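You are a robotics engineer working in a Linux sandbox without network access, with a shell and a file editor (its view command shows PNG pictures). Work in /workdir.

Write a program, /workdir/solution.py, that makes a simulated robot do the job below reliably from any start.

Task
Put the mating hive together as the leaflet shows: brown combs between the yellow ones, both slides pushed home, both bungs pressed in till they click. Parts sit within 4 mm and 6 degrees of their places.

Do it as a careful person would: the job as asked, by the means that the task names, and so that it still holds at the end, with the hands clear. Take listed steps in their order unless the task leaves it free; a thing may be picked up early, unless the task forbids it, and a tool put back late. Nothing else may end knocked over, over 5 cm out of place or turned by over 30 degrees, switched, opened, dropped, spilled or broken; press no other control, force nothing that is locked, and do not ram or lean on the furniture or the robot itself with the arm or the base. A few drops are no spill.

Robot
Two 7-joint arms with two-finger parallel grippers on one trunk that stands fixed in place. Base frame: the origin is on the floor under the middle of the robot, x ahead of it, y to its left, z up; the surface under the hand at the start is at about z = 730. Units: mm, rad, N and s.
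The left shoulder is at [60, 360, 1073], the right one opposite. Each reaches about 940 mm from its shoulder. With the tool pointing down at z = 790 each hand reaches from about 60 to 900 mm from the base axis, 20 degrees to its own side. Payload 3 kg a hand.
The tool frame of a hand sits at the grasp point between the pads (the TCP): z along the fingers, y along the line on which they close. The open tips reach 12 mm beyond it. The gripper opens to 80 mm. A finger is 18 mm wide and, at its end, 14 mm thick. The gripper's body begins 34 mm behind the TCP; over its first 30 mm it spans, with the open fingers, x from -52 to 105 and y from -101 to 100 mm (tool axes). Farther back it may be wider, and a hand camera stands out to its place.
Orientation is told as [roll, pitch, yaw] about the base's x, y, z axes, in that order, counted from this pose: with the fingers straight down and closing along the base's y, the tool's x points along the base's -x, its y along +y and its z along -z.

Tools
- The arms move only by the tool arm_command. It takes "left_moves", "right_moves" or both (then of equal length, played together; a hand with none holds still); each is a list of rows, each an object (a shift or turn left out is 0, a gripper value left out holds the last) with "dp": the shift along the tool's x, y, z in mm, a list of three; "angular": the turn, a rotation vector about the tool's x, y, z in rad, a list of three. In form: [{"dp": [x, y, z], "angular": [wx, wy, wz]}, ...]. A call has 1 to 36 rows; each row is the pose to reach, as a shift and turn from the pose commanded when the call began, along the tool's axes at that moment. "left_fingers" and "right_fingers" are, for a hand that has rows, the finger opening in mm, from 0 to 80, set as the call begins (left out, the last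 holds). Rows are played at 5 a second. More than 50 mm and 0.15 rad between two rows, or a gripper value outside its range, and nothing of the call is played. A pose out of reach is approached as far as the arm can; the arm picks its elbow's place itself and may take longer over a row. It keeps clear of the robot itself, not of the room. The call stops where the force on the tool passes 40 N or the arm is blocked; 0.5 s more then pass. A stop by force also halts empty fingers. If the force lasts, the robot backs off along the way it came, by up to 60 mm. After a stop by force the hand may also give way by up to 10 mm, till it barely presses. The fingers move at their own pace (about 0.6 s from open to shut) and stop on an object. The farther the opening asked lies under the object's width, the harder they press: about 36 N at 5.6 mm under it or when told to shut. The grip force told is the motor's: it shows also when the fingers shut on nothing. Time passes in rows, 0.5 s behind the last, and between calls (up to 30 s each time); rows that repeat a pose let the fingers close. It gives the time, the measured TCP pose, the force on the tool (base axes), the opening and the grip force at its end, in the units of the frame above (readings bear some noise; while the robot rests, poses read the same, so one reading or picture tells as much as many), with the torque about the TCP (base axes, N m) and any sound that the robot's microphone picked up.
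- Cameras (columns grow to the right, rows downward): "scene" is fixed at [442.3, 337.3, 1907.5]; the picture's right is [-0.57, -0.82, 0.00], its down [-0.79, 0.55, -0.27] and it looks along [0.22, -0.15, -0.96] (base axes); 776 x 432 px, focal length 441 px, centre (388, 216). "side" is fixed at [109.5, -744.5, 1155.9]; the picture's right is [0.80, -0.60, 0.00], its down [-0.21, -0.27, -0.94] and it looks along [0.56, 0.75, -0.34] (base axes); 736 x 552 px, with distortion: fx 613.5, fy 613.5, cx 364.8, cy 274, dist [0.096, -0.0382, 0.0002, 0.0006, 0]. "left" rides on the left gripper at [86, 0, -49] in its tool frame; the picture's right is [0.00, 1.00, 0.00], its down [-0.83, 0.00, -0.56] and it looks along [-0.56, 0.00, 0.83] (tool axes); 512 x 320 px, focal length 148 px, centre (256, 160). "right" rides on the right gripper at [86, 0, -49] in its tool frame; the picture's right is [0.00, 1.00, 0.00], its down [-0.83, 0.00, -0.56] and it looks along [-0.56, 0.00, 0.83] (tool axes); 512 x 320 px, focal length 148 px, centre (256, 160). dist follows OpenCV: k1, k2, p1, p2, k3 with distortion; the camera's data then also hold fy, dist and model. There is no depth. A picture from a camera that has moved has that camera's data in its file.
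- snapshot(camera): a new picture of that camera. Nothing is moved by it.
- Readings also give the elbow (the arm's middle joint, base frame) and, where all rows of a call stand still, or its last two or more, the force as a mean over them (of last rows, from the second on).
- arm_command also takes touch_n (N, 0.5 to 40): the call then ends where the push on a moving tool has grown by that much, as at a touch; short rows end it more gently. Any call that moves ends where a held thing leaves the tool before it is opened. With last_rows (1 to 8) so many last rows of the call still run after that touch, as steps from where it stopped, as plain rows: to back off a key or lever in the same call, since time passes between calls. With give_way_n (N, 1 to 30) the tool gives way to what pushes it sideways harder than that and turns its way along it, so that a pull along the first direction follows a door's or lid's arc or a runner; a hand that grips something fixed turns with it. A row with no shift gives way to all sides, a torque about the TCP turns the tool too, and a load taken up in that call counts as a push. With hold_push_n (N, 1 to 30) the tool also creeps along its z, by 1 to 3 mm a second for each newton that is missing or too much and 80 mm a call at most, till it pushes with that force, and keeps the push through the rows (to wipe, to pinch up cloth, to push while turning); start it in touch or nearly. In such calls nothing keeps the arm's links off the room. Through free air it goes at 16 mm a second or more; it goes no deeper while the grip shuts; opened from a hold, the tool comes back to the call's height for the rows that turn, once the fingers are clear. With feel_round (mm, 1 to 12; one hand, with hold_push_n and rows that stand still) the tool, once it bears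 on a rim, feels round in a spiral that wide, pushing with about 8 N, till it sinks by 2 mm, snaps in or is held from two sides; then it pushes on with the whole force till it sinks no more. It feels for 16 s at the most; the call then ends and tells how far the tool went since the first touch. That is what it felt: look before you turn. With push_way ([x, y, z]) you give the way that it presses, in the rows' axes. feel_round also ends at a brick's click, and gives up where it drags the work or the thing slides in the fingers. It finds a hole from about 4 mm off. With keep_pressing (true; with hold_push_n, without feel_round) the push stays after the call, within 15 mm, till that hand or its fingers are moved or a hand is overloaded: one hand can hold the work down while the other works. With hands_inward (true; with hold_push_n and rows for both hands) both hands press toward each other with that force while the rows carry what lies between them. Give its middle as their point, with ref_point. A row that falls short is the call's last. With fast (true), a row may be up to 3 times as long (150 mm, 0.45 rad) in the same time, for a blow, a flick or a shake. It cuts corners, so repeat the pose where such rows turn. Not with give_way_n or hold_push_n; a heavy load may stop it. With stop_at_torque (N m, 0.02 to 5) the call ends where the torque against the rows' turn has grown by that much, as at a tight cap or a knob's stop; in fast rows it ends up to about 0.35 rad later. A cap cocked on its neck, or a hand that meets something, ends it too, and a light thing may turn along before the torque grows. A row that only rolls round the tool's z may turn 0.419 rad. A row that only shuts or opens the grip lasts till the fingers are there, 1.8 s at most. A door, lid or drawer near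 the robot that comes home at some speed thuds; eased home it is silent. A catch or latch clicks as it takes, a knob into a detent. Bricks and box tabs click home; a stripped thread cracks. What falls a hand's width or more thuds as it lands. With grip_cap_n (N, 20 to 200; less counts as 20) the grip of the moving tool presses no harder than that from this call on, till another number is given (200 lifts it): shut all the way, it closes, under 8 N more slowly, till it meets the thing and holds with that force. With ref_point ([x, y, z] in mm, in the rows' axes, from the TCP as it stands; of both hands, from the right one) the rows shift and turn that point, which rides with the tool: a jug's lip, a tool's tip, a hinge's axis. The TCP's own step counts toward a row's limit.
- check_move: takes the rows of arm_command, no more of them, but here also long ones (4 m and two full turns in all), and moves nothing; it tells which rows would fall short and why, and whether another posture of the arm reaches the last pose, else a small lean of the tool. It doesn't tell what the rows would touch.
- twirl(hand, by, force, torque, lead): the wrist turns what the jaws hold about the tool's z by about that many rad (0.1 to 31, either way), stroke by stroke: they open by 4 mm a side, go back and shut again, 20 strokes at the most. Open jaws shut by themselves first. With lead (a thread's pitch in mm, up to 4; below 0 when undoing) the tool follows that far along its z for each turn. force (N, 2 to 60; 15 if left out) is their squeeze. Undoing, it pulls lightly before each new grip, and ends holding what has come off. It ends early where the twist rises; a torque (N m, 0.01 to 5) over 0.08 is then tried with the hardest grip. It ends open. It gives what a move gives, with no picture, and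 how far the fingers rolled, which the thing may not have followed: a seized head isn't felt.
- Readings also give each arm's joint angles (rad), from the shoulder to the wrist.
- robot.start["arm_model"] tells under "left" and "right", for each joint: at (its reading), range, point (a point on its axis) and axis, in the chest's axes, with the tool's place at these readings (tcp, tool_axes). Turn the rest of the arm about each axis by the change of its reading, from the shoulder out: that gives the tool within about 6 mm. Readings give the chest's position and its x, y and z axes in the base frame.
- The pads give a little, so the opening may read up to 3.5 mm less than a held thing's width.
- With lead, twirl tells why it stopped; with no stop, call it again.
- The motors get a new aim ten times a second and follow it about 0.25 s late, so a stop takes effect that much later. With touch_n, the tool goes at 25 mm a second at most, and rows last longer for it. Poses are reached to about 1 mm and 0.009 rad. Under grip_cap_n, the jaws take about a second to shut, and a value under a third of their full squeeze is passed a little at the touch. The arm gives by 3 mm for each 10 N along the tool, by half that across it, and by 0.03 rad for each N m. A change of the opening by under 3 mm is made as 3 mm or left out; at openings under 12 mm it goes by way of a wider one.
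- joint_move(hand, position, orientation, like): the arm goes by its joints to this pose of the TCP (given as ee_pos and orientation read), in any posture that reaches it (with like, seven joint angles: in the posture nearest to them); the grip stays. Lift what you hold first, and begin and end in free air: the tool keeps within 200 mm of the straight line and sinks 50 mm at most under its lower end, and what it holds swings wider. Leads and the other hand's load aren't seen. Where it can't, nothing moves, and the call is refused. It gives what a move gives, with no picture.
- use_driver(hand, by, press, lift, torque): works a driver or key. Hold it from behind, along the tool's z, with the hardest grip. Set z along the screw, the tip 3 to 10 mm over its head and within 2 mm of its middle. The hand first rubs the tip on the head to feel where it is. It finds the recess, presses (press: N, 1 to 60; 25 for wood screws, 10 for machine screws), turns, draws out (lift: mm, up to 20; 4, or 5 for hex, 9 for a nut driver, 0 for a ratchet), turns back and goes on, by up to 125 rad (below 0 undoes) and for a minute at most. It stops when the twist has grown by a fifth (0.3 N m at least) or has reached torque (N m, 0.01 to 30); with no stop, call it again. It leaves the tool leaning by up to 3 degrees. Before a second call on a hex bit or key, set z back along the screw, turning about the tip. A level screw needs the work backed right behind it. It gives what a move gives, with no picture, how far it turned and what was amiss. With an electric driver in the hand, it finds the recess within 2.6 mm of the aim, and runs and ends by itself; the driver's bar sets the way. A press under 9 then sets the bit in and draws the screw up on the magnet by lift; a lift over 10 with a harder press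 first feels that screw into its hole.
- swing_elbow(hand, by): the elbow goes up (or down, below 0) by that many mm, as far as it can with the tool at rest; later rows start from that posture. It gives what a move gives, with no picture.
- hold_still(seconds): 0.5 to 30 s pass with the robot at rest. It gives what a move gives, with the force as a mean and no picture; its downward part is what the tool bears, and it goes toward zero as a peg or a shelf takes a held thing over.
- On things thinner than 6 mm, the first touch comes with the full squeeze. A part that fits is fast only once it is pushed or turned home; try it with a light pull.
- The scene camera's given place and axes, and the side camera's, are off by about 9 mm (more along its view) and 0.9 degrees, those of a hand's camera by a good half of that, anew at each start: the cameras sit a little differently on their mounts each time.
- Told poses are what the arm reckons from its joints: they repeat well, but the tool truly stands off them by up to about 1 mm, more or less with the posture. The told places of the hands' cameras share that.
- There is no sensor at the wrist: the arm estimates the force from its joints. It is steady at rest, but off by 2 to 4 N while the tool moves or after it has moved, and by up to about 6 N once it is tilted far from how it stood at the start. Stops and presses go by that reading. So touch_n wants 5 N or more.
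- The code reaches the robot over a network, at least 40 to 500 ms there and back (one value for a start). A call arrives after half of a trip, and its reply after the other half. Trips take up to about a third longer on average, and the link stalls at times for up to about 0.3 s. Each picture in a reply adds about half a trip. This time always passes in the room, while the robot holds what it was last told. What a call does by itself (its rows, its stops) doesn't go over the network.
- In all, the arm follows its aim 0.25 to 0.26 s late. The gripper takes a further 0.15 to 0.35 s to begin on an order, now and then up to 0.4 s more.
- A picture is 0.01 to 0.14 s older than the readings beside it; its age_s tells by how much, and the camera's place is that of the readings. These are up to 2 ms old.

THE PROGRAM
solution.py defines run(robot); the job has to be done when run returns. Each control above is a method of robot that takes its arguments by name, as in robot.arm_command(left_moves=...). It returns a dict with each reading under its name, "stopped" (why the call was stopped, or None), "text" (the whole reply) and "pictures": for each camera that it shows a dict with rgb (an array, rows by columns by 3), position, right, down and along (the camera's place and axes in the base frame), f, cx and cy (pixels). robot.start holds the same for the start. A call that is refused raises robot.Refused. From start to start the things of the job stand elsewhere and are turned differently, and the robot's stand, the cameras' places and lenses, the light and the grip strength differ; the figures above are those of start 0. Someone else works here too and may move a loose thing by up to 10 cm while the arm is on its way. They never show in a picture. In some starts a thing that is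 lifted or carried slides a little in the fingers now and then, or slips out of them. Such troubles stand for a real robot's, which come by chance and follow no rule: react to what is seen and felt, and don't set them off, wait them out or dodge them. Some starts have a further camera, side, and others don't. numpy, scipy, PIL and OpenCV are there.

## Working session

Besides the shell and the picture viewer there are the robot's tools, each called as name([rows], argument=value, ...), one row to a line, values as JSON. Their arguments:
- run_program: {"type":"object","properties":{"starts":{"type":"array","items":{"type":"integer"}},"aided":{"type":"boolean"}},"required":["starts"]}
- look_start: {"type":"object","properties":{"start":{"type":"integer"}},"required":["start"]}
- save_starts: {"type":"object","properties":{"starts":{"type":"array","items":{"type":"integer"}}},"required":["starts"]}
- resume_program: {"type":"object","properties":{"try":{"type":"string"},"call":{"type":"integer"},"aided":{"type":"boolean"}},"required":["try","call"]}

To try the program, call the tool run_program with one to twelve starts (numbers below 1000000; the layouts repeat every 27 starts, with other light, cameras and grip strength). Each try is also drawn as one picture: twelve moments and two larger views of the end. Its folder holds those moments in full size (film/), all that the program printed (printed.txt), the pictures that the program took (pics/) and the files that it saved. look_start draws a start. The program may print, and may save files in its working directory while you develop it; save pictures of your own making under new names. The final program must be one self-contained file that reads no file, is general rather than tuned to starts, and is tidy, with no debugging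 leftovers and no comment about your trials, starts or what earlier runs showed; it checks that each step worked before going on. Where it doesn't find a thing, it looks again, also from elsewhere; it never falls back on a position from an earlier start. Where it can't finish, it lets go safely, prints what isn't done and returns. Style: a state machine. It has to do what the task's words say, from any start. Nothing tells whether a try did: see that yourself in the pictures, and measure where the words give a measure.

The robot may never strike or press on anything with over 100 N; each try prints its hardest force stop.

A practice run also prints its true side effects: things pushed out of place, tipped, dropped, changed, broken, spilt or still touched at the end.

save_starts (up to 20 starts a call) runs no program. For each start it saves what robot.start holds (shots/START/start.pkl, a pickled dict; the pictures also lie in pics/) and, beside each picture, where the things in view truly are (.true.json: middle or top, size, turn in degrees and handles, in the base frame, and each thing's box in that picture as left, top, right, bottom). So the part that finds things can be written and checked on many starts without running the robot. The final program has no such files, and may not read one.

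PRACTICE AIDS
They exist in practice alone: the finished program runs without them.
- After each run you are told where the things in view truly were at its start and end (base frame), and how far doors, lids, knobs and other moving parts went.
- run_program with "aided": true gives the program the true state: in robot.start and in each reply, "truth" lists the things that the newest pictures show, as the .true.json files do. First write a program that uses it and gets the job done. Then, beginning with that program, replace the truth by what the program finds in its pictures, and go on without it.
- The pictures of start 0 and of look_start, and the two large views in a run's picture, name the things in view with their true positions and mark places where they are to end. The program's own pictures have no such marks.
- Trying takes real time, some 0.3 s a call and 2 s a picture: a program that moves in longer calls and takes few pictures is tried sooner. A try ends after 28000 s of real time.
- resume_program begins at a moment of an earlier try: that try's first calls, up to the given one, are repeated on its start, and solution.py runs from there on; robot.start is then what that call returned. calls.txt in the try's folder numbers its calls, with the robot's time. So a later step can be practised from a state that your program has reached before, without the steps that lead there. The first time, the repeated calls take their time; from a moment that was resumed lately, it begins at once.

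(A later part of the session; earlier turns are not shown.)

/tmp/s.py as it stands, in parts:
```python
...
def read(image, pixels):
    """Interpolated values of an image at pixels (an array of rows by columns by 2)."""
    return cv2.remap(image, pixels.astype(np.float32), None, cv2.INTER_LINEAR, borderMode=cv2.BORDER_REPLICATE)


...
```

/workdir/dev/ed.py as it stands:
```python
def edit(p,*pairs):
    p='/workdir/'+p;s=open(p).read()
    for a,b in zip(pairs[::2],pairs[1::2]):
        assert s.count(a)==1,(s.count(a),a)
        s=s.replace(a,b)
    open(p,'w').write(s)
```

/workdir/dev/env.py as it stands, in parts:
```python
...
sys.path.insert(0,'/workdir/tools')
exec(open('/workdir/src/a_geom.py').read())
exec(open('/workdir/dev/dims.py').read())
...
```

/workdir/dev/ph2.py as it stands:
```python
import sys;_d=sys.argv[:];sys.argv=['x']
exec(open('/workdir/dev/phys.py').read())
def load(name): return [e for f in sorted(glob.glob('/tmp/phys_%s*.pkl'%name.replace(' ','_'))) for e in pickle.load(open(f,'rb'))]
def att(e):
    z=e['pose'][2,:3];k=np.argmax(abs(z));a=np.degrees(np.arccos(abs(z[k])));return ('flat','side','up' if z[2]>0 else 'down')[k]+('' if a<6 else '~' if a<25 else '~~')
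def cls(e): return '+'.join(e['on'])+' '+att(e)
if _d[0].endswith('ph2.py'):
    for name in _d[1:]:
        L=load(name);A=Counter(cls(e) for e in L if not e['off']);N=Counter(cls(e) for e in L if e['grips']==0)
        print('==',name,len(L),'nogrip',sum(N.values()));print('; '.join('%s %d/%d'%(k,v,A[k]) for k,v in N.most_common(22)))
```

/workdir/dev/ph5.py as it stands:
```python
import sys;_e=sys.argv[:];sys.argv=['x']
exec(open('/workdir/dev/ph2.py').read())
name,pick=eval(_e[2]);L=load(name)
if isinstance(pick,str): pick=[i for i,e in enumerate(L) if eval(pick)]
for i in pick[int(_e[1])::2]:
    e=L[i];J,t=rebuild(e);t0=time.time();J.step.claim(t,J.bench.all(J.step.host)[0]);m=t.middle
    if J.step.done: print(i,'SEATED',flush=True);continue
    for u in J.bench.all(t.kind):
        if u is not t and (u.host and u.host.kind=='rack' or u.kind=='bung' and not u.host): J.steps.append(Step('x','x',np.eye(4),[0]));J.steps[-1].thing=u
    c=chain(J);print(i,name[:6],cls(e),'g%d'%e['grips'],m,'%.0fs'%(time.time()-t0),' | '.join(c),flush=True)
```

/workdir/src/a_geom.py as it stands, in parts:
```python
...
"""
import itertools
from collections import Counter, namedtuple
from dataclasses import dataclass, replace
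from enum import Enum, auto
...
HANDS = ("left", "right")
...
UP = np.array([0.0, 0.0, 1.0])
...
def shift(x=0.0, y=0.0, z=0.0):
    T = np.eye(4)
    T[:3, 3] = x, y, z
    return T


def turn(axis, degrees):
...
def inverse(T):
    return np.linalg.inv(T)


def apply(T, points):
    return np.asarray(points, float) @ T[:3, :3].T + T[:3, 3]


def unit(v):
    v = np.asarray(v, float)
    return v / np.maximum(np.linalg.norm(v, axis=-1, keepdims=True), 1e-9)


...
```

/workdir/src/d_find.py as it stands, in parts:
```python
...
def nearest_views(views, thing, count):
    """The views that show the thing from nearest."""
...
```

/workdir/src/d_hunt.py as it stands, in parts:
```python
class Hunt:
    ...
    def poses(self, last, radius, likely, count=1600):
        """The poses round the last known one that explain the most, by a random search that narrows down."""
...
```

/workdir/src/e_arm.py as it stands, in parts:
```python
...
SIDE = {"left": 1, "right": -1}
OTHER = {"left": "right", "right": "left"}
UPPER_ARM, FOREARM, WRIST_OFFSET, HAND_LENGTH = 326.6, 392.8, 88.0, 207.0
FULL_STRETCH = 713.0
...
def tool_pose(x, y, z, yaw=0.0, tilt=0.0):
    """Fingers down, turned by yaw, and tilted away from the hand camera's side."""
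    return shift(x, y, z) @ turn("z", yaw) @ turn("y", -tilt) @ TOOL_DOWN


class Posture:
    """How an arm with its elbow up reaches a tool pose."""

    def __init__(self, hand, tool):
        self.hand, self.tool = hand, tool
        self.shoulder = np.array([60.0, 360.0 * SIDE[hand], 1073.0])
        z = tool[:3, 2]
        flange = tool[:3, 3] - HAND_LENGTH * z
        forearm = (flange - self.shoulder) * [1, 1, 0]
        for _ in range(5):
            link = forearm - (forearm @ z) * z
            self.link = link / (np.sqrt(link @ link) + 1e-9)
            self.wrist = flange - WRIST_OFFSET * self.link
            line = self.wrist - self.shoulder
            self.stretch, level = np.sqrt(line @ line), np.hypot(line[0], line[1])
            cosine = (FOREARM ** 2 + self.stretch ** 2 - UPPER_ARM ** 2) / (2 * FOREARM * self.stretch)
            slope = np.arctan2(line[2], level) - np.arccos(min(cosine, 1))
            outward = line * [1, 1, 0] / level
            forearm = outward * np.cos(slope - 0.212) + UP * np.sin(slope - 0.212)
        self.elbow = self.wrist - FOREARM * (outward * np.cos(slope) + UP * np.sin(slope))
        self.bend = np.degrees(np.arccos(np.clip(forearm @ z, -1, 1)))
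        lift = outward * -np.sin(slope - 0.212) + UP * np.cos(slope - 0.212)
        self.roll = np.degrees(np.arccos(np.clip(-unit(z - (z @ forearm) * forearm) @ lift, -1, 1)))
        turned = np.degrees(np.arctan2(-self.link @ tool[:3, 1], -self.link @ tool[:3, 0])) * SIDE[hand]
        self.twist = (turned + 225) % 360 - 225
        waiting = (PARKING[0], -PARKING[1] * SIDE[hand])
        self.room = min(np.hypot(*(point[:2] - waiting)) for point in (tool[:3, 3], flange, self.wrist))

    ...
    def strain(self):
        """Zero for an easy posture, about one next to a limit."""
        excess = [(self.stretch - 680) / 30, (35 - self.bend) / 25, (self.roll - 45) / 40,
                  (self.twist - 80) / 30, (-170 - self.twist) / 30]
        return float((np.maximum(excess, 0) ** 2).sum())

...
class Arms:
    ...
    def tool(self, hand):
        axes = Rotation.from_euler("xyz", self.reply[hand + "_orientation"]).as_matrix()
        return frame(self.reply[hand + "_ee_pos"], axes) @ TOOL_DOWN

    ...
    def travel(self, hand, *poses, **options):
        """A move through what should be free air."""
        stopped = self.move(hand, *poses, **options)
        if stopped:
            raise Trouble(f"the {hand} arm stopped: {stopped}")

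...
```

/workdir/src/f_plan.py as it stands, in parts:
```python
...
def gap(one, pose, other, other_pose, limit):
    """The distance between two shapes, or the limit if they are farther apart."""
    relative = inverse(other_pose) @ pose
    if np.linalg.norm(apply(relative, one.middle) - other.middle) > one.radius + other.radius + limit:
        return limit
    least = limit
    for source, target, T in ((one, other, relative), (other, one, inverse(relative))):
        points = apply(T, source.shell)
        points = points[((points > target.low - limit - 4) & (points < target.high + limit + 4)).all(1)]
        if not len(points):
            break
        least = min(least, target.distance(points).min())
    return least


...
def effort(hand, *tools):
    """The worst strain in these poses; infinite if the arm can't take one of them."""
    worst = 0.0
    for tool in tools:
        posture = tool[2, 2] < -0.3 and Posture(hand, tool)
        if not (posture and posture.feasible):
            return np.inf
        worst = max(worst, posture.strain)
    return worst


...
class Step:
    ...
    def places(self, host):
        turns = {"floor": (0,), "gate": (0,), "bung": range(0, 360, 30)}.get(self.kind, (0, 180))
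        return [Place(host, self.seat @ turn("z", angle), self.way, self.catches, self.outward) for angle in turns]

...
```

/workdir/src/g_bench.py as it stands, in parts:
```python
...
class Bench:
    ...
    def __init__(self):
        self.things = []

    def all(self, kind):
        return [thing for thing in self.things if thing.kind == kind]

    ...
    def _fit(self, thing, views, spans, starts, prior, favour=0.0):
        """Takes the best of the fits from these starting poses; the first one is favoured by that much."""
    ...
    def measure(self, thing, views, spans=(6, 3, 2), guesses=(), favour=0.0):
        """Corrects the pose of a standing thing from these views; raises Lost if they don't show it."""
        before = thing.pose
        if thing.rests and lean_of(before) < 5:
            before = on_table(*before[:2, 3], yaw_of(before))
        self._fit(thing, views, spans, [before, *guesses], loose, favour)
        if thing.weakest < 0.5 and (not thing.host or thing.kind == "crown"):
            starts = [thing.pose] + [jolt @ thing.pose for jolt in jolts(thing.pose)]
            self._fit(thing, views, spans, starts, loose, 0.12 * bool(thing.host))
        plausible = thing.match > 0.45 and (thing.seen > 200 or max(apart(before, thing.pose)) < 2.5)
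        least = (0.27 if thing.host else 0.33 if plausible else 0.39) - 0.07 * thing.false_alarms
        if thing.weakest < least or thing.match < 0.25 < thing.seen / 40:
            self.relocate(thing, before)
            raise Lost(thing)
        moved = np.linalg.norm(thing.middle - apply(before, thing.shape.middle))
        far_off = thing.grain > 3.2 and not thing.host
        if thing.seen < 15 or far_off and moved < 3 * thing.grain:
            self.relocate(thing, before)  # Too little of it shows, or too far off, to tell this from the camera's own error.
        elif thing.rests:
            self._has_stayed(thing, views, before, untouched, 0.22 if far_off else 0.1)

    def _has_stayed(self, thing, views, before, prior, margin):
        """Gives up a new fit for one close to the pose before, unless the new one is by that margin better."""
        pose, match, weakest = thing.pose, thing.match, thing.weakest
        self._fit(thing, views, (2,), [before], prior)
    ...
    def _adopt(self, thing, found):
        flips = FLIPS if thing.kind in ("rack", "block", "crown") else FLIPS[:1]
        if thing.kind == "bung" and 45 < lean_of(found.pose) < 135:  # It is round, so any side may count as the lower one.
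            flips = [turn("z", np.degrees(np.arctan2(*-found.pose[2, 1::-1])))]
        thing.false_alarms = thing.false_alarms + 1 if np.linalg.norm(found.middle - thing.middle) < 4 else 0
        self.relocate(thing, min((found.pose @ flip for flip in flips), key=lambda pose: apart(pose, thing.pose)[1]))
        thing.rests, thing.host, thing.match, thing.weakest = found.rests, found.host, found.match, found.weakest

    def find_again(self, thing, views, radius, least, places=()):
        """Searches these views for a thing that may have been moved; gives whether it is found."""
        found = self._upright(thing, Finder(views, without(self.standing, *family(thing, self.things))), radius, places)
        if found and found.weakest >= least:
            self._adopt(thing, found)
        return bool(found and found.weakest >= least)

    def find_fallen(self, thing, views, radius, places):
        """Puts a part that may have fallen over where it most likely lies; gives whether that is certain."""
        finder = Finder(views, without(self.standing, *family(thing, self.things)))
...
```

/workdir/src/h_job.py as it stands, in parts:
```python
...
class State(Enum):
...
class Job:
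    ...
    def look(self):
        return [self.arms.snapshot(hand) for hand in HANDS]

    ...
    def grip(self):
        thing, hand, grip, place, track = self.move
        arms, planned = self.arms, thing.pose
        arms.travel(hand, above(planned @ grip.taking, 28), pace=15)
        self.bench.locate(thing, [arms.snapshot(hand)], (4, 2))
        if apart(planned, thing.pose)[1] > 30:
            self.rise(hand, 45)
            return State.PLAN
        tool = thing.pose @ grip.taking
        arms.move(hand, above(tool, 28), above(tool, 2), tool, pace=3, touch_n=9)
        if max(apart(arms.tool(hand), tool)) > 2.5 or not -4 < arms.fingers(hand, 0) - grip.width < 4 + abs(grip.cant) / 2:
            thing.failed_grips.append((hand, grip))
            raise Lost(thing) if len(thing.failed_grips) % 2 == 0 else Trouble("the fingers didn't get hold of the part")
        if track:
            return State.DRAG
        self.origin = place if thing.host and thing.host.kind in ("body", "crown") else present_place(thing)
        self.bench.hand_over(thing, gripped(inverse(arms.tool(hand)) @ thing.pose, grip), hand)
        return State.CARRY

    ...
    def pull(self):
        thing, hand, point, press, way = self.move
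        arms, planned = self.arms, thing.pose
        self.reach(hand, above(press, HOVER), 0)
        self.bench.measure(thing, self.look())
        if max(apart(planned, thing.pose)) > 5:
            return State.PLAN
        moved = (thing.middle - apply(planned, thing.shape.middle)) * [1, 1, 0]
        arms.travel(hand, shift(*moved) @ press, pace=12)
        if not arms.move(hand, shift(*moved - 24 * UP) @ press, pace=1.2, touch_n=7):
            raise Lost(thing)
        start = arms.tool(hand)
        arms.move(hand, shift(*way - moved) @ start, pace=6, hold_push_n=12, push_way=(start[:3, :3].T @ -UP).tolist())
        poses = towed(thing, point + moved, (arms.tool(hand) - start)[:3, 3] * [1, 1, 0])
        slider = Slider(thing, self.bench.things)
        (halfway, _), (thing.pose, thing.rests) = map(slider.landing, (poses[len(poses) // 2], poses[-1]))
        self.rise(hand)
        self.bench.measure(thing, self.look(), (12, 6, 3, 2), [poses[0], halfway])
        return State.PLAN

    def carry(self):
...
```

```bash
cd /workdir; grep -n "^def inverse" -A4 src/a_geom.py; grep -n "^def apply" -A4 src/a_geom.py; head -20 src/a_geom.py; cat > /tmp/e.py <<'E'
exec(open('dev/ed.py').read())
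edit('src/f_plan.py',
'''    relative = inverse(other_pose) @ pose
    if np.linalg.norm(apply(relative, one.middle) - other.middle) > one.radius + other.radius + limit:
        return limit
    least = limit
''','''    if math.dist(apply(pose, one.middle), apply(other_pose, other.middle)) > one.radius + other.radius + limit:
        return limit
    least, relative = limit, inverse(other_pose) @ pose
''',
'''        posture = tool[2, 2] < -0.3 and Posture(hand, tool)
''','''        span = math.dist(tool[:3, 3] - HAND_LENGTH * tool[:3, 2], SHOULDERS[hand])
        posture = tool[2, 2] < -0.3 and span < FULL_STRETCH + WRIST_OFFSET and Posture(hand, tool)
''')
edit('src/e_arm.py',
'''        self.hand, self.tool = hand, tool
        self.shoulder = np.array([60.0, 360.0 * SIDE[hand], 1073.0])
''','''        self.hand, self.tool, self.shoulder = hand, tool, SHOULDERS[hand]
''','''UPPER_ARM, FOREARM,''','''SHOULDERS = {hand: np.array([60.0, 360.0 * side, 1073.0]) for hand, side in SIDE.items()}
UPPER_ARM, FOREARM,''',
'''self.link = link / (np.sqrt(link @ link) + 1e-9)''','''self.link = link / (math.hypot(*link.tolist()) + 1e-9)''',
'''            line = self.wrist - self.shoulder
            self.stretch, level = np.sqrt(line @ line), np.hypot(line[0], line[1])
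''','''            ahead, aside, up = (self.wrist - self.shoulder).tolist()
            self.stretch, level = math.hypot(ahead, aside, up), math.hypot(ahead, aside)
''',
'''            slope = np.arctan2(line[2], level) - np.arccos(min(cosine, 1))
            outward = line * [1, 1, 0] / level
            forearm = outward * np.cos(slope - 0.212) + UP * np.sin(slope - 0.212)
        self.elbow = self.wrist - FOREARM * (outward * np.cos(slope) + UP * np.sin(slope))
        self.bend = np.degrees(np.arccos(np.clip(forearm @ z, -1, 1)))
        lift = outward * -np.sin(slope - 0.212) + UP * np.cos(slope - 0.212)
        self.roll = np.degrees(np.arccos(np.clip(-unit(z - (z @ forearm) * forearm) @ lift, -1, 1)))
        turned = np.degrees(np.arctan2(-self.link @ tool[:3, 1], -self.link @ tool[:3, 0])) * SIDE[hand]
''','''            heading, slope = math.atan2(aside, ahead), math.atan2(up, level) - math.acos(min(cosine, 1))
            forearm = pointing(heading, slope - 0.212)
        self.elbow = self.wrist - FOREARM * pointing(heading, slope)
        self.bend = math.degrees(math.acos(min(max(forearm @ z, -1), 1)))
        dip = -z @ pointing(heading, slope - 0.212 + math.pi / 2) / (math.sin(math.radians(self.bend)) + 1e-9)
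        self.roll = math.degrees(math.acos(min(max(dip, -1), 1)))
        turned = math.degrees(math.atan2(-self.link @ tool[:3, 1], -self.link @ tool[:3, 0])) * SIDE[hand]
''',
'''min(np.hypot(*(point[:2] - waiting)) for point''','''min(math.dist(point[:2], waiting) for point''',
'''        return float((np.maximum(excess, 0) ** 2).sum())''','''        return sum(max(share, 0) ** 2 for share in excess)''',
'''class Posture:''','''def pointing(heading, slope):
    return np.array([math.cos(heading) * math.cos(slope), math.sin(heading) * math.cos(slope), math.sin(slope)])


class Posture:''')
edit('src/a_geom.py','import itertools\n','import itertools\nimport math\n')
E
python /tmp/e.py; cat > /tmp/a.py <<'E'
exec(open('/workdir/dev/lib.py').read())
G=dict(globals());exec(open('/workdir/src_bak_11/e_arm.py').read(),G)
rg=np.random.default_rng(0);T=[tool_pose(*rg.uniform((400,-500,740),(900,500,1000)),rg.uniform(0,360),rg.uniform(-60,60))@turn('x',rg.uniform(-40,40)) for _ in range(4000)]
for C in (Posture,G['Posture']):
    t0=time.time();R=[C(h,t) for t in T for h in HANDS];print(time.time()-t0)
    A=np.array([[p.stretch,p.bend,p.roll,p.twist,p.room,p.strain,*p.elbow,p.feasible] for p in R])
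    if C is Posture: B=A
print(abs(A-B).max(0))
print(sum((effort(h,t)<np.inf)!=(G['Posture'](h,t).feasible and t[2,2]<-.3) for t in T for h in HANDS))
E
python /tmp/a.py; dev/tj states "[('060_start325',328),('060_start328',339)]" 300
```

```text
61:def inverse(T):
62-    return np.linalg.inv(T)
63-
64-
65-def apply(T, points):
65:def apply(T, points):
66-    return np.asarray(points, float) @ T[:3, :3].T + T[:3, 3]
67-
68-
69-def unit(v):
"""Assembles the mating hive in the order of its leaflet.

Every part has a small polyhedral model.  The parts are found by colour in the
cameras' pictures, measured by fitting the models' edges, gripped in a way that
is both within reach and clear of the neighbours, guided in under the eyes of
both hand cameras, and measured again where they sit.  Units: mm, N, degrees.
"""
import itertools
from collections import Counter, namedtuple
from dataclasses import dataclass, replace
from enum import Enum, auto
from functools import cached_property, lru_cache, partial

import cv2
import numpy as np
from scipy.ndimage import gaussian_filter
from scipy.sparse import csr_matrix
from scipy.sparse.csgraph import dijkstra
from scipy.spatial import ConvexHull
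from scipy.spatial.transform import Rotation
0.36742067337036133
0.9794783592224121
[5.68434189e-13 8.95283847e-13 5.97604902e-04 1.19371180e-12
 2.27373675e-13 1.00831373e-04 7.38964445e-13 5.68434189e-13
 6.82121026e-12 0.00000000e+00]
0
060_start325 328 11s pulll-fo(-30,0) | foL l82 | DONE
060_start328 339 13s pulll-fo(0,-14) | foL l0 | DONE
```

```bash
cd /workdir; sed -n '326,329p;337,341p' runs/060_start325/calls.txt | cut -c1-120; sed -n '338,341p' runs/060_start328/calls.txt | cut -c1-120; ./mk2 "dict(calls=1500, sb=12, clock=3200, resume=('runs/060_start325',328), stop='crown board')"; cat dev/dbg2.py | head -70; (dev/t2 ph5.py "('yellow',[84,92,112,164,203,207,246,255,280,315,335,33,40,303,345,363,373,395,424,433,443,460])" 1500 > /tmp/c1.txt 2>&1 &)
```

```text
326 677.5 s arm_command
327 677.7 s snapshot
328 677.8 s snapshot
329 708.0 s snapshot
337 757.6 s arm_command
338 757.7 s snapshot
339 760.2 s arm_command
340 760.3 s snapshot
341 763.2 s arm_command
338 678.8 s arm_command
339 678.9 s snapshot
340 709.0 s snapshot
341 715.1 s arm_command

# ---- development harness
import re,sys,pickle,time,json,os,traceback
KIND={'hive body':'body','floor slide':'floor','entrance slide':'gate','queen grid':'grid','syrup feeder':'feeder','foundation frame':'foundation','comb frame':'comb','crown board':'crown','hive roof':'roof','cork bung':'bung','slotted block':'block','frame rack':'rack'}
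class D: n=0;log=[];truth=[];job=None;clock=0;base=0;last={}
def fmt(T): return '(%.1f %.1f %.1f y%.1f l%.1f)'%(*T[:3,3],yaw_of(T),lean_of(T))
def freeze(things): return [(t.kind,t.pose,t.rests,things.index(t.host) if t.host in things else None,t.hand) for t in things]
def thaw(L):
    th=[Thing(k,p,r) for k,p,r,_,_ in L]
    for t,e in zip(th,L): t.host=None if e[3] is None else th[e[3]];t.hand=e[4]
    return th
class Spy:
    def __init__(s,robot): s.r=robot;s.start=robot.start;s.Refused=robot.Refused
    def __getattr__(s,name):
        def call(**k):
            if D.n>CFG.get('calls',1300) or D.clock>CFG.get("clock",2800) or time.process_time()>2000: raise SystemError('WATCHDOG')
            D.n+=1;r=getattr(s.r,name)(**k);D.clock=r.get('clock',D.clock)
            L=r.get('truth');L=L['things'] if isinstance(L,dict) else L
            if name=='snapshot' and L:
                if D.last.get('n')!=D.n-1:D.truth=[]
                D.truth+=[t for t in L if t not in D.truth];D.last['n']=D.n
            if name=='arm_command':
                h='left' if 'left_moves' in k else 'right'
                ex=[l[:170] for l in r['text'].splitlines() if not l.startswith(('stops so far','left_','right_','clock','chest','left j','right j')) and l.strip()];ex=[re.sub('the force on the tool changed by as much.*','TOUCH',l) for l in ex]
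                o={a:b for a,b in k.items() if 'moves' not in a and a!='push_way'}
                print('     #%d %.0fs %s %dr %s %s F%s op%.1f'%(D.n,D.clock,h[0],len(k[h+'_moves']),o or '',r[h+'_ee_pos'],r[h+'_wrist_force'],r[h+'_opening']),ex or '','q%.1f,%.1f'%tuple(r[h+'_joint angles'][0:3:2]) if abs(r[h+'_joint angles'][2])>1 else '')
            elif name!='snapshot':print('     #%d NOTE'%D.n,name,r[k['hand']+'_joint angles'],r['stopped'])
            return r
        return call
_snap=Arms.snapshot
def snapshot(self,camera):
    v=_snap(self,camera)
    e=dict(camera=camera,told=v.told,f=v.f,centre=v.centre,tools=v.tools,openings=v.openings,rgb=v.raw,mounts=dict(v.mounts),clock=D.clock,call=D.n,truth=list(D.truth),things=freeze(D.job.bench.things))
    os.makedirs('views',exist_ok=True);pickle.dump(e,open('views/%d.pkl'%D.n,'wb'));v.n=D.n
    return v
Arms.snapshot=snapshot
_vi=View.__init__
def vi(self,camera,picture,*a):
    _vi(self,camera,picture,*a);self.raw=picture['rgb']
View.__init__=vi
def versus(t,pose):
    m=apply(pose,t.shape.middle);c=[u for u in D.truth if KIND.get(u['name'])==t.kind]
    if not c:return ''
    u=min(c,key=lambda u:np.linalg.norm(m-u['centre']))
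    return 'err%s yaw%d/%d tilt%d'%((m-u['centre']).round(1),yaw_of(pose),u['yaw'],u['tilt'])
def spy_measure(name):
    f=getattr(Bench,name)
    def measure(self,t,views,*a,**k):
        b=t.pose
        try: return f(self,t,views,*a,**k)
        finally:
            d=apply(t.pose,t.shape.middle)-apply(b,t.shape.middle)
            print('   see v%s %s%s m%.2f w%.2f n%d g%.1f d%s %.1fdeg %s'%([v.n for v in views][-2:],t.kind,'(held)'*bool(t.hand),t.match,t.weakest,t.seen,t.grain,d.round(1),apart(b,t.pose)[1],versus(t,views[0].place(t))))
    setattr(Bench,name,measure)
spy_measure('measure');spy_measure('measure_held')
_ff=Bench.find_fallen
def find_fallen(self,t,views,*a):
    r=_ff(self,t,views,*a);print('   fallen v%s'%[v.n for v in views],t.kind,fmt(t.pose),'m%.2f w%.2f p%.2f'%(t.match,t.weakest,D.p),versus(t,t.pose),r);return r
Bench.find_fallen=find_fallen
_hf=Hunt.find
def hf(self,*a):
    r=_hf(self,*a);D.p=r.paint;return r
Hunt.find=hf
def wrap_state(st):
    f=getattr(Job,st.name.lower())
    def g(self):
        D.tr=getattr(D,'tr',0)+1
        if D.tr>900 or self.step.setbacks>CFG.get('sb',4): raise SystemError('WATCHDOG')
        print('%s [%s] #%d %.0fs cpu%.0f'%(st.name,self.step.name,D.n,D.clock,time.process_time()))
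        if st is State.PLAN or st is State.CHOOSE:
```

resume_program(try="060_start325", call=328, aided=true)

```text
start 325: the program ran to its end; ended at 954 s after 108 calls; force stops 0; side effects: none; picture: runs/061_start325/film.png
truly, at the start (base frame, mm): hive body middle [897.0, -13.0, 792.0], turned -164.0 degrees; floor slide middle [629.0, 70.0, 740.0], turned -86.0 degrees; entrance slide middle [624.0, -95.0, 772.0], turned -79.0 degrees; queen grid middle [636.0, -158.0, 788.0], turned -79.0 degrees; syrup feeder middle [651.0, -257.0, 779.0], turned -102.0 degrees; foundation frame middle [616.0, 279.0, 794.0], turned -108.0 degrees; comb frame middle [653.0, 393.0, 794.0], turned -108.0 degrees; comb frame middle [629.0, 317.0, 794.0], turned -108.0 degrees; comb frame middle [604.0, 241.0, 794.0], turned -108.0 degrees; foundation frame middle [641.0, 355.0, 794.0], turned -108.0 degrees; crown board middle [835.0, 433.0, 743.0], turned -92.0 degrees; hive roof middle [840.0, -311.0, 775.0], turned 102.0 degrees; cork bung middle [608.0, -336.0, 741.0], turned -30.0 degrees; cork bung middle [677.0, -400.0, 741.0], turned -118.0 degrees; frame rack middle [629.0, 317.0, 783.0], turned -108.0 degrees; slotted block middle [631.0, -132.0, 743.0], turned -79.0 degrees
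truly, at the end (base frame, mm): hive body middle [767.0, 26.0, 792.0], turned -80.0 degrees; floor slide middle [749.0, 5.0, 748.0], turned -80.0 degrees; entrance slide middle [744.0, 156.0, 785.0], turned -80.0 degrees; queen grid middle [780.0, -52.0, 800.0], turned -80.0 degrees; syrup feeder middle [788.0, -88.0, 797.0], turned -80.0 degrees; foundation frame middle [778.0, -28.0, 805.0], turned 100.0 degrees; comb frame middle [764.0, 41.0, 805.0], turned -80.0 degrees; comb frame middle [758.0, 75.0, 805.0], turned -80.0 degrees; comb frame middle [771.0, 6.0, 805.0], turned 100.0 degrees; foundation frame middle [751.0, 110.0, 805.0], turned -80.0 degrees; crown board middle [835.0, 433.0, 743.0], turned -92.0 degrees; hive roof middle [840.0, -311.0, 775.0], turned 102.0 degrees; cork bung middle [608.0, -336.0, 741.0], turned -30.0 degrees; cork bung middle [677.0, -400.0, 741.0], turned -118.0 degrees; frame rack middle [629.0, 317.0, 783.0], turned -108.0 degrees; slotted block middle [631.0, -132.0, 743.0], turned -79.0 degrees
```

```bash
cd /workdir; dev/lg 061_start325 328 45 | cut -c1-200; ./mk2 "dict(calls=1500, sb=12, clock=3200, resume=('runs/060_start328',339), stop='crown board')"
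```

```text
CHOOSE [floor slide] #328 0s cpu1
PLAN [yellow frame by the entrance] #328 0s cpu1
   plan PULL foundation left (779.1 294.7 744.8 y-93.3 l89.5) [866. 295. 754.] [-30.   0.   0.] tilt 12
PULL [yellow frame by the entrance] #328 0s cpu8
     #329 693s l 34r {fingers: 0.0} [865.7, 295.1, 848.0] F[-0.7, -0.2, 0.4] op0.0  
   see v[330, 331] foundation m0.84 w0.61 n66 g0.8 d[ 0.3 -0.4 -1.8] 1.1deg err[ 1.4  0.3 -2.7] yaw-99/-92 tilt90
     #332 696s l 9r  [866.6, 294.9, 778.2] F[0.7, -1.3, 1.1] op0.0  
     #333 699s l 24r {touch_n: 7} [866.9, 294.8, 767.8] F[0.7, -0.7, 1.8] op0.0 [stopped in row 15 (left hand): TOUCH] 
     #334 702s l 9r {hold_push_n: 12} [840.1, 294.2, 767.5] F[7.4, -0.8, 11.2] op0.0  
     #335 704s l 8r  [836.9, 294.7, 828.9] F[1.9, -0.4, -0.6] op0.0  
   see v[336, 337] foundation m0.64 w0.55 n105 g0.6 d[ 33.1  -2.8 -12.8] 12.6deg err[ 37.7  -3.1 -13.4] yaw1/-120 tilt87
PLAN [yellow frame by the entrance] #337 704s cpu9
   plan PULL foundation left (786.2 292.7 737.3 y1.1 l98.4) [790. 293. 744.] [  0. 195.   0.] tilt 0
PULL [yellow frame by the entrance] #337 704s cpu22
     #338 724s l 31r {fingers: 0.0} [791.0, 292.9, 836.9] F[0.7, -0.2, 0.9] op0.0  
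   see v[339, 340] foundation m0.44 w0.26 n101 g1.0 d[-0.  0. -0.] 0.0deg err[ 37.7  -3.1 -13.4] yaw1/-120 tilt87
yellow frame by the entrance: the foundation isnt where it was
RECOVER [yellow frame by the entrance] #340 724s cpu22
   TRUE [(foundation, [778.0, -28.0, 805.0], 100.0, 0), (foundation, [794.0, 294.0, 744.0], -120.0, 87)]
     #342 728s l 8r  [791.3, 293.0, 906.3] F[0.8, 1.3, -1.5] op0.0  
SEARCH [yellow frame by the entrance] #342 728s cpu22
   fallen v[347, 349, 351, 353] foundation (749.0 295.6 742.8 y-114.5 l87.4) m0.76 w0.66 p1.57 err[1.  1.  0.8] yaw-114/-120 tilt87 True
   miss floor out 0.0 aside 0.0 deg 0.0 True
   miss gate out -0.0 aside 0.0 deg 0.0 True
   miss grid out 0.0 aside 0.0 deg 0.0 True
   miss feeder out 0.0 aside 0.0 deg 0.0 True
   miss comb out 0.0 aside 0.0 deg 0.0 True
   miss comb out 0.0 aside 0.0 deg 0.0 True
   miss comb out -0.0 aside 0.0 deg 0.0 True
   miss foundation out 0.0 aside 0.0 deg 0.0 True
   found foundation (749.0 295.6 742.8 y-114.5 l87.4) m0.76 w0.66 err[1.  1.  0.8] yaw-114/-120 tilt87
CHOOSE [yellow frame by the entrance] #353 751s cpu36
PLAN [yellow frame by the entrance] #353 751s cpu36
   plan foundation left (749.0 295.6 742.8 y-114.5 l87.4) -> (629.5 -22.8 779.6 y60.0 l82.4) grip [  8. -66.  87.]  tilt 50
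APPROACH [yellow frame by the entrance] #353 751s cpu39
     #354 775s l 36r {fingers: 26.0} [838.3, 350.0, 1005.9] F[3.1, -0.2, -0.7] op26.0  
     #355 779s l 17r {fingers: 26.0} [835.7, 363.3, 837.0] F[3.9, -1.0, 0.7] op26.0  
   see v[356, 357] foundation m0.86 w0.70 n123 g1.1 d[-0.8 -2.1 -2.1] 0.7deg err[ 0.2 -1.1 -1.2] yaw-112/-120 tilt87
GRIP [yellow frame by the entrance] #357 779s cpu39
     #358 781s l 6r  [834.3, 361.1, 793.0] F[2.0, -0.1, 0.5] op26.0  
   see v[359] foundation m0.85 w0.71 n111 g0.7 d[-0.2 -0.1  0.4] 0.2deg err[-0.  -1.1 -0.9] yaw-114/-120 tilt87
     #360 785s l 15r {touch_n: 9} [835.0, 357.6, 759.1] F[2.5, -0.1, 0.8] op26.0  
     #361 787s l 4r {fingers: 0.0} [835.0, 357.7, 759.2] F[2.4, -0.1, 1.4] op8.8  
CARRY [yellow frame by the entrance] #361 787s cpu39
     #362 789s l 8r  [835.3, 357.5, 781.4] F[4.1, -0.2, -1.8] op8.8  
```

resume_program(try="060_start328", call=339, aided=true)

```text
start 328: the program ran to its end; ended at 1108 s after 145 calls; force stops 0; side effects: none; picture: runs/062_start328/film.png
truly, at the start (base frame, mm): hive body middle [828.0, 88.0, 792.0], turned -98.0 degrees; floor slide middle [634.0, 66.0, 740.0], turned -87.0 degrees; entrance slide middle [631.0, -127.0, 772.0], turned -98.0 degrees; queen grid middle [622.0, -190.0, 788.0], turned -98.0 degrees; syrup feeder middle [671.0, -263.0, 779.0], turned -83.0 degrees; foundation frame middle [646.0, 346.0, 794.0], turned -92.0 degrees; comb frame middle [649.0, 466.0, 794.0], turned -92.0 degrees; comb frame middle [647.0, 386.0, 794.0], turned -92.0 degrees; comb frame middle [645.0, 306.0, 794.0], turned -92.0 degrees; foundation frame middle [648.0, 426.0, 794.0], turned -92.0 degrees; crown board middle [840.0, 470.0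, 743.0], turned -94.0 degrees; hive roof middle [852.0, -343.0, 775.0], turned -93.0 degrees; cork bung middle [574.0, -318.0, 741.0], turned 35.0 degrees; cork bung middle [682.0, -337.0, 741.0], turned -8.0 degrees; slotted block middle [626.0, -164.0, 743.0], turned -98.0 degrees; frame rack middle [647.0, 386.0, 783.0], turned -92.0 degrees
truly, at the end (base frame, mm): hive body middle [801.0, -13.0, 792.0], turned -95.0 degrees; floor slide middle [778.0, -29.0, 748.0], turned -95.0 degrees; entrance slide middle [813.0, 119.0, 785.0], turned -95.0 degrees; queen grid middle [795.0, -91.0, 800.0], turned -95.0 degrees; syrup feeder middle [792.0, -128.0, 797.0], turned -95.0 degrees; foundation frame middle [810.0, 71.0, 805.0], turned -95.0 degrees; comb frame middle [802.0, 2.0, 805.0], turned -95.0 degrees; comb frame middle [805.0, 37.0, 805.0], turned -95.0 degrees; comb frame middle [799.0, -33.0, 805.0], turned -94.0 degrees; foundation frame middle [797.0, -68.0, 805.0], turned -95.0 degrees; crown board middle [840.0, 470.0, 743.0], turned -94.0 degrees; hive roof middle [852.0, -343.0, 775.0], turned -93.0 degrees; cork bung middle [574.0, -314.0, 741.0], turned 36.0 degrees; cork bung middle [682.0, -337.0, 741.0], turned -8.0 degrees; slotted block middle [625.0, -165.0, 743.0], turned -97.0 degrees; frame rack middle [618.0, 387.0, 783.0], turned -94.0 degrees
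```

```bash
cd /workdir; dev/lg 062_start328 339 150 | grep -v "miss " | cut -c1-190 | head -90; cat /tmp/h0 /tmp/h1 | sort -n
```

```text
CHOOSE [floor slide] #339 0s cpu1
PLAN [yellow frame by the entrance] #339 0s cpu1
   plan PULL foundation left (611.0 319.8 737.0 y-1.4 l8.3) [606. 366. 829.] [ -0. -15.   0.] tilt 0
PULL [yellow frame by the entrance] #339 0s cpu12
     #340 693s l 12r {fingers: 0.0} [605.5, 366.4, 921.0] F[0.5, 0.0, 2.0] op0.0  
   see v[341, 342] foundation m0.61 w0.51 n103 g1.4 d[-8.3  0.3 -2.1] 9.4deg err[-12.9   0.6  -3.5] yaw-1/-2 tilt14
PLAN [yellow frame by the entrance] #342 693s cpu12
   plan foundation left (610.0 320.0 736.6 y-1.4 l17.7) -> (739.3 134.0 759.0 y-95.2 l0.0) grip [  0.   0. 101.]  tilt 20
APPROACH [yellow frame by the entrance] #342 693s cpu12
     #343 697s l 17r {fingers: 28.0} [573.8, 314.7, 921.0] F[-0.3, -0.8, 0.3] op27.9  
   see v[344, 345] foundation m0.78 w0.54 n70 g1.6 d[17.2 -2.6  2.5] 3.3deg err[ 4.3 -2.  -1. ] yaw-1/-2 tilt14
PLAN [yellow frame by the entrance] #345 697s cpu12
   plan foundation left (628.4 315.1 739.7 y-1.2 l19.5) -> (590.0 40.0 730.0 y-30.0 l0.0) grip [  0. -39.  81.] cant 20 tilt 60
APPROACH [yellow frame by the entrance] #345 697s cpu14
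     #346 703s l 11r {fingers: 46.0} [602.9, 265.4, 899.9] F[-0.5, -0.7, 1.4] op45.9  
   see v[347, 348] foundation m0.55 w0.50 n108 g1.2 d[-3.9  3.8 -0.2] 7.2deg err[ 0.4  1.8 -1.1] yaw-2/-2 tilt14
PLAN [yellow frame by the entrance] #348 703s cpu15
   plan body left (730.0 30.9 729.9 y-95.2 l0.0) -> (740.0 30.0 730.0 y-95.0 l0.0) grip [-88. -62. 101.]  tilt 0
APPROACH [yellow frame by the entrance] #348 703s cpu65
     #349 736s l 13r {fingers: 36.0} [676.5, 124.6, 900.5] F[-1.5, 0.0, 0.9] op36.0  
   see v[350, 351] body m0.72 w0.70 n616 g1.0 d[ 0.8 -0.4  0.1] 0.1deg err[-0.7  1.2  0.5] yaw-95/-95 tilt0
GRIP [yellow frame by the entrance] #351 736s cpu66
     #352 738s l 6r  [676.8, 124.1, 858.6] F[-0.6, 0.3, 1.7] op36.0  
   see v[353] body m0.73 w0.68 n430 g0.6 d[ 0.1 -0.2  0. ] 0.0deg err[-0.6  1.   0.6] yaw-95/-95 tilt0
     #354 742s l 13r {touch_n: 9} [677.1, 123.2, 830.6] F[0.3, -0.8, 2.0] op36.0  
     #355 743s l 4r {fingers: 0.0} [677.1, 123.2, 830.7] F[0.0, -0.7, 1.5] op13.9  
DRAG [yellow frame by the entrance] #355 743s cpu66
     #356 745s l 6r  [685.5, 123.4, 842.9] F[0.1, -1.0, -7.7] op13.9  
     #357 747s l 8r  [686.0, 124.0, 831.5] F[-0.2, 1.4, -2.8] op13.9  
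     #358 750s l 4r {fingers: 36.0} [686.1, 124.0, 831.4] F[-0.2, 0.0, 1.0] op36.0  
     #359 752s l 8r  [686.8, 123.4, 901.1] F[-1.7, -1.0, 0.1] op36.0  
   see v[360, 361] body m0.73 w0.71 n618 g1.0 d[0.5 2.4 0. ] 0.1deg err[0.1 0.6 0.5] yaw-94/-94 tilt0
PLAN [yellow frame by the entrance] #361 752s cpu66
   plan foundation left (620.4 322.7 738.2 y-2.6 l13.8) -> (590.0 40.0 730.0 y-30.0 l0.0) grip [  0. -39.  81.] cant 20 tilt 60
APPROACH [yellow frame by the entrance] #361 752s cpu68
     #362 758s l 14r {fingers: 46.0} [604.1, 265.0, 896.5] F[-2.5, -0.7, 2.5] op45.9  
   see v[363, 364] foundation m0.72 w0.57 n106 g1.3 d[-3.2  1.3 -2.3] 4.1deg err[-2.8  3.2 -3.4] yaw-2/-2 tilt14
PLAN [yellow frame by the entrance] #364 758s cpu68
   plan PULL foundation left (614.2 325.4 735.3 y-2.6 l10.4) [608. 369. 830.] [ -4. -14.   0.] tilt 0
PULL [yellow frame by the entrance] #364 758s cpu78
     #365 773s l 23r {fingers: 0.0} [608.4, 368.2, 922.8] F[0.9, 0.1, 1.8] op0.0  
   see v[366, 367] foundation m0.64 w0.50 n93 g1.4 d[-11.   -2.9  -1.6] 8.8deg err[-13.8   0.3  -5.1] yaw-1/-2 tilt14
PLAN [yellow frame by the entrance] #367 773s cpu78
   plan foundation left (609.4 319.7 735.2 y-1.3 l18.0) -> (749.7 135.1 759.1 y-94.4 l0.0) grip [  0.   0. 101.]  tilt 20
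APPROACH [yellow frame by the entrance] #367 773s cpu78
     #368 778s l 17r {fingers: 28.0} [572.2, 313.9, 919.0] F[-0.7, -1.5, 2.1] op27.9  
   see v[369, 370] foundation m0.77 w0.54 n86 g1.5 d[18.8 -3.5  2.9] 4.8deg err[ 5.  -3.2 -2.2] yaw-1/-2 tilt14
PLAN [yellow frame by the entrance] #370 778s cpu79
   plan body left (741.8 31.9 730.0 y-94.4 l0.0) -> (770.0 20.0 730.0 y-85.0 l0.0) grip [-88. -62. 101.]  tilt 0
APPROACH [yellow frame by the entrance] #370 778s cpu139
     #371 810s l 10r {fingers: 36.0} [687.0, 123.9, 900.1] F[0.0, -1.2, 1.8] op36.0  
   see v[372, 373] body m0.74 w0.72 n622 g1.0 d[-0.2 -0.  -0. ] 0.0deg err[-0.1  0.5  0.5] yaw-94/-94 tilt0
GRIP [yellow frame by the entrance] #373 810s cpu139
     #374 813s l 6r  [686.5, 124.3, 858.6] F[0.4, -0.3, 1.1] op36.0  
   see v[375] body m0.73 w0.68 n428 g0.6 d[-0.  -0.1  0. ] 0.0deg err[-0.1  0.4  0.5] yaw-94/-94 tilt0
     #376 816s l 13r {touch_n: 9} [686.9, 124.1, 831.3] F[-0.5, -1.4, 3.6] op36.0  
     #377 818s l 4r {fingers: 0.0} [687.0, 124.1, 831.4] F[1.0, -0.2, 3.9] op13.9  
DRAG [yellow frame by the entrance] #377 818s cpu140
     #378 820s l 9r  [700.3, 102.9, 842.5] F[-2.1, -1.4, -8.3] op13.9  
     #379 822s l 7r  [700.7, 102.4, 831.4] F[1.1, -0.8, -3.7] op13.9  
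     #380 824s l 4r {fingers: 36.0} [700.5, 102.7, 831.4] F[0.2, -0.6, 2.1] op36.0  
     #381 827s l 8r  [700.6, 101.8, 901.0] F[-0.1, 0.7, 1.5] op36.0  
   see v[382, 383] body m0.73 w0.70 n642 g1.1 d[-0.9  2.6  0. ] 0.0deg err[-0.5  0.2  0.5] yaw-84/-85 tilt0
PLAN [yellow frame by the entrance] #383 827s cpu140
   plan foundation left (629.4 312.7 738.7 y-1.1 l20.4) -> (590.0 -45.6 779.6 y0.0 l82.4) grip [  0. -39.  81.] cant 20 tilt 7
APPROACH [yellow frame by the entrance] #383 827s cpu144
     #384 834s l 15r {fingers: 46.0} [604.6, 263.4, 896.5] F[-0.3, -1.6, 2.8] op45.9  
   see v[385, 386] foundation m0.71 w0.56 n123 g1.2 d[-7.8  5.3  0.5] 11.2deg err[-2.9  2.2 -1.7] yaw-1/-2 tilt14
PLAN [yellow frame by the entrance] #386 834s cpu144
   plan PULL foundation left (614.2 322.6 737.1 y-1.6 l10.1) [607. 368. 829.] [ -0. -15.   0.] tilt 0
PULL [yellow frame by the entrance] #386 834s cpu154
     #387 850s l 24r {fingers: 0.0} [607.8, 368.4, 921.6] F[0.7, 0.6, 0.5] op0.0  
   see v[388, 389] foundation m0.75 w0.50 n95 g1.1 d[ 2.3 -2.2  0.5] 3.5deg err[-0.5 -0.  -1.2] yaw-1/-2 tilt14
PLAN [yellow frame by the entrance] #389 850s cpu154
   plan foundation left (619.2 319.5 738.1 y-1.3 l13.5) -> (590.0 40.0 730.0 y0.0 l0.0) grip [  0. -39.  81.] cant 20 tilt 45
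APPROACH [yellow frame by the entrance] #389 850s cpu156
     #390 858s l 23r {fingers: 46.0} [602.6, 268.0, 901.9] F[-1.5, 0.1, 2.3] op45.9  
   see v[391, 392] foundation m0.69 w0.56 n107 g1.3 d[-2.7  0.4  0.5] 3.9deg err[-3.2  0.4 -0.6] yaw-1/-2 tilt14
PLAN [yellow frame by the entrance] #392 858s cpu156
   plan body left (770.2 21.6 730.0 y-84.6 l0.0) -> (800.0 -30.0 730.0 y-95.0 l0.0) grip [-88. -62. 101.]  tilt 0
APPROACH [yellow frame by the entrance] #392 858s cpu265
     #393 891s l 11r {fingers: 36.0} [700.9, 103.0, 900.9] F[-2.1, 0.4, 2.5] op36.0  
   see v[394, 395] body m0.74 w0.73 n644 g1.0 d[-0.3 -0.1 -0. ] 0.0deg err[-0.8  0.1  0.5] yaw-84/-85 tilt0
GRIP [yellow frame by the entrance] #395 891s cpu265
     #396 893s l 6r  [700.4, 103.0, 858.8] F[0.8, -0.4, 0.9] op36.0  
   see v[397] body m0.74 w0.70 n431 g0.6 d[-0.   0.3  0. ] 0.0deg err[-0.8  0.4  0.5] yaw-84/-85 tilt0
     #398 897s l 13r {touch_n: 9} [700.3, 103.1, 830.3] F[0.1, 0.8, 1.0] op36.0  
     #399 898s l 4r {fingers: 0.0} [700.3, 103.9, 830.2] F[0.6, 0.4, 1.2] op13.9  
DRAG [yellow frame by the entrance] #399 898s cpu265
     #400 901s l 11r  [745.8, 63.4, 842.6] F[-0.2, -0.4, -8.4] op13.9  
33 yellow body up g0 [783.  97. 811.] 11s NONE
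40 yellow body up g0 [703.  49. 808.] 14s NONE
84 yellow crown flat~ g0 [805. 185. 757.] 115s B(870,-126,-65) | pulll-fo(-19,-23) | B(820,-180,-70) | NONE
92 yellow  flat g0 [744. 255. 738.] 50s pulll-cr(0,50) | pulll-fo(90,0) | foL l82 | foLc20 l0 | DONE
112 yellow crown flat g0 [774. 263. 744.] 39s NONE
164 yellow crown flat g0 [746. 232. 742.] 76s pulll-cr(0,140) | pulll-fo(64,37) | foL l82 | DONE
203 yellow body+crown flat g0 [805. 296. 745.] 78s B(780,-10,-70) | pulll-fo(-20,-8) | pulll-fo(-30,-51) | pulll-fo(-130,-55) | foL l82 | foLc-20 l0 | DONE
207 yellow body+crown flat g0 [819. 164. 750.] 94s pulll-cr(0,90) | pulll-fo(66,-5) | pulll-fo(20,11) | NONE
246 yellow crown flat g0 [810. 249. 745.] 81s B(750,-60,-70) | pulll-fo(31,-115) | pulll-cr(0,140) | pulll-fo(-66,61) | pulll-fo(-240,-74) | foRc40 l0 | DONE
255 yellow  flat g0 [851. 189. 738.] 39s pulll-cr(-44,77) | pulll-fo(44,51) | foL l82 | DONE
280 yellow rack flat g0 [602. 263. 744.] 149s B(880,-24,-82) | NONE
303 yellow body up~ g0 [760.   6. 808.] 14s NONE
315 yellow body+rack flat g0 [638. 134. 742.] 28s B(880,-104,-77) | pullr-fo(-13,-73) | foR l82 | DONE
335 yellow body+rack flat~ g0 [695. 182. 749.] 43s B(770,-40,-75) | foR l82 | DONE
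345 yellow body+gate flat~ g0 [751. 201. 749.] 67s B(880,-30,-95) | pulll-fo(-35,-40) | pulll-fo(-59,-10) | foL l82 | foL l0 | DONE
363 yellow rack flat g0 [631. 213. 742.] 42s B(870,-80,-75) | pulll-fo(-6,-62) | foR l82 | foL l0 | DONE
373 yellow body+crown flat~ g0 [765. 229. 747.] 50s pulll-cr(45,77) | pulll-fo(51,29) | foL l82 | foLc-20 l0 | DONE
395 yellow foundation+rack flat g0 [612. 294. 743.] 356s pulll-fo(2,-23) | pulll-fo(-39,-58) | B(800,20,-110) | foL l82 | foR l0 | DONE
424 yellow crown flat g0 [778. 223. 741.] 163s B(730,-90,-85) | pulll-fo(9,-32) | pulll-cr(0,90) | pulll-fo(68,0) | pulll-fo(39,-9) | foL l82 | foR l0 | DONE
433 yellow crown flat g0 [781. 240. 743.] 74s B(810,-80,-110) | pulll-fo(-36,-60) | foL l82 | foR l0 | DONE
443 yellow rack flat g0 [649.  91. 743.] 90s foL l0 | pulll-fo(-3,-20) | B(910,-98,-90) | pullr-fo(-2,-39) | foR l0 | foR l82 | foR l0 | DONE
460 yellow crown flat~ g0 [831. 233. 757.] 51s pulll-cr(0,140) | pulll-fo(33,-53) | foL l82 | DONE
```

```bash
cd /workdir; pkill -f ph5.py; cat > /tmp/e.py <<'E'
exec(open('dev/ed.py').read())
edit('src/g_bench.py',
'''        self.things = []

    def all(''','''        self.things = []
        self.sightings = {}  # The views of each fallen part since anything was last touched.

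    def all(''',
'''            self._has_stayed(thing, views, before, untouched, 0.22 if far_off else 0.1)
''','''            self._has_stayed(thing, views, before, untouched, 0.22 if far_off else 0.1)
        elif thing in self.sightings and moved < 25:  # How far off it lies shows only from several sides.
            self.sightings[thing] += views
            self._fit(thing, self.sightings[thing], (4, 2), [before, thing.pose], loose)
''',
'''        self._adopt(thing, found)
        return certain
''','''        self._adopt(thing, found)
        if not thing.host:
            self.sightings[thing] = nearest_views(views, thing, 5)
        return certain
''',
'''        thing.false_alarms = thing.false_alarms + 1 if''','''        self.sightings.pop(thing, None)
        thing.false_alarms = thing.false_alarms + 1 if''')
edit('src/h_job.py',
'''        tool = thing.pose @ grip.taking
''','''        tool = thing.pose @ grip.taking
        self.bench.sightings.clear()
''',
'''        arms.travel(hand, shift(*moved) @ press, pace=12)
''','''        self.bench.sightings.clear()
        arms.travel(hand, shift(*moved) @ press, pace=12)
''',
'''        self.bench.measure(thing, self.look(), (12, 6, 3, 2), [poses[0], halfway])
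        return State.PLAN
''','''        seats = self.step.places(self.bench.all(self.step.host)[0]) if slider.seat_near(self.step) else []
        self.bench.measure(thing, self.look(), (12, 6, 3, 2), [poses[0], halfway])
        return State.PLAN
''')
E
grep -n "def nearest_views" -A8 src/*.py; grep -n "def claim" -A10 src/f_plan.py
```

```text
src/d_find.py:68:def nearest_views(views, thing, count):
src/d_find.py-69-    """The views that show the thing from nearest."""
src/d_find.py-70-    def remoteness(view):
src/d_find.py-71-        middle = apply(view.place(thing), thing.shape.middle)
src/d_find.py-72-        return np.linalg.norm(view.pose[:3, 3] - middle) / view.f + 10 * (not view.project(middle)[1])
src/d_find.py-73-
src/d_find.py-74-    return sorted(views, key=remoteness)[:count]
src/d_find.py-75-
src/d_find.py-76-
762:    def claim(self, thing, host):
763-        """Takes a dropped part as this step's if it has fallen into the step's place."""
764-        misses = [(np.linalg.norm(place.miss(thing.pose)[1]), abs(place.miss(thing.pose)[0]), apart(place.at(), thing.pose)[1])
765-                  for place in self.places(host)]
766-        if thing.kind == self.kind and any(aside < 5 and out < 9 and angle < 16 for aside, out, angle in misses):
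767-            self.thing, thing.host, thing.rests = thing, host, False
768-            self.done = self.seated()
769-
770-    def entered(self):
771-        """Whether the part only wants a push."""
772-        out, aside, angle = self.misses()
```

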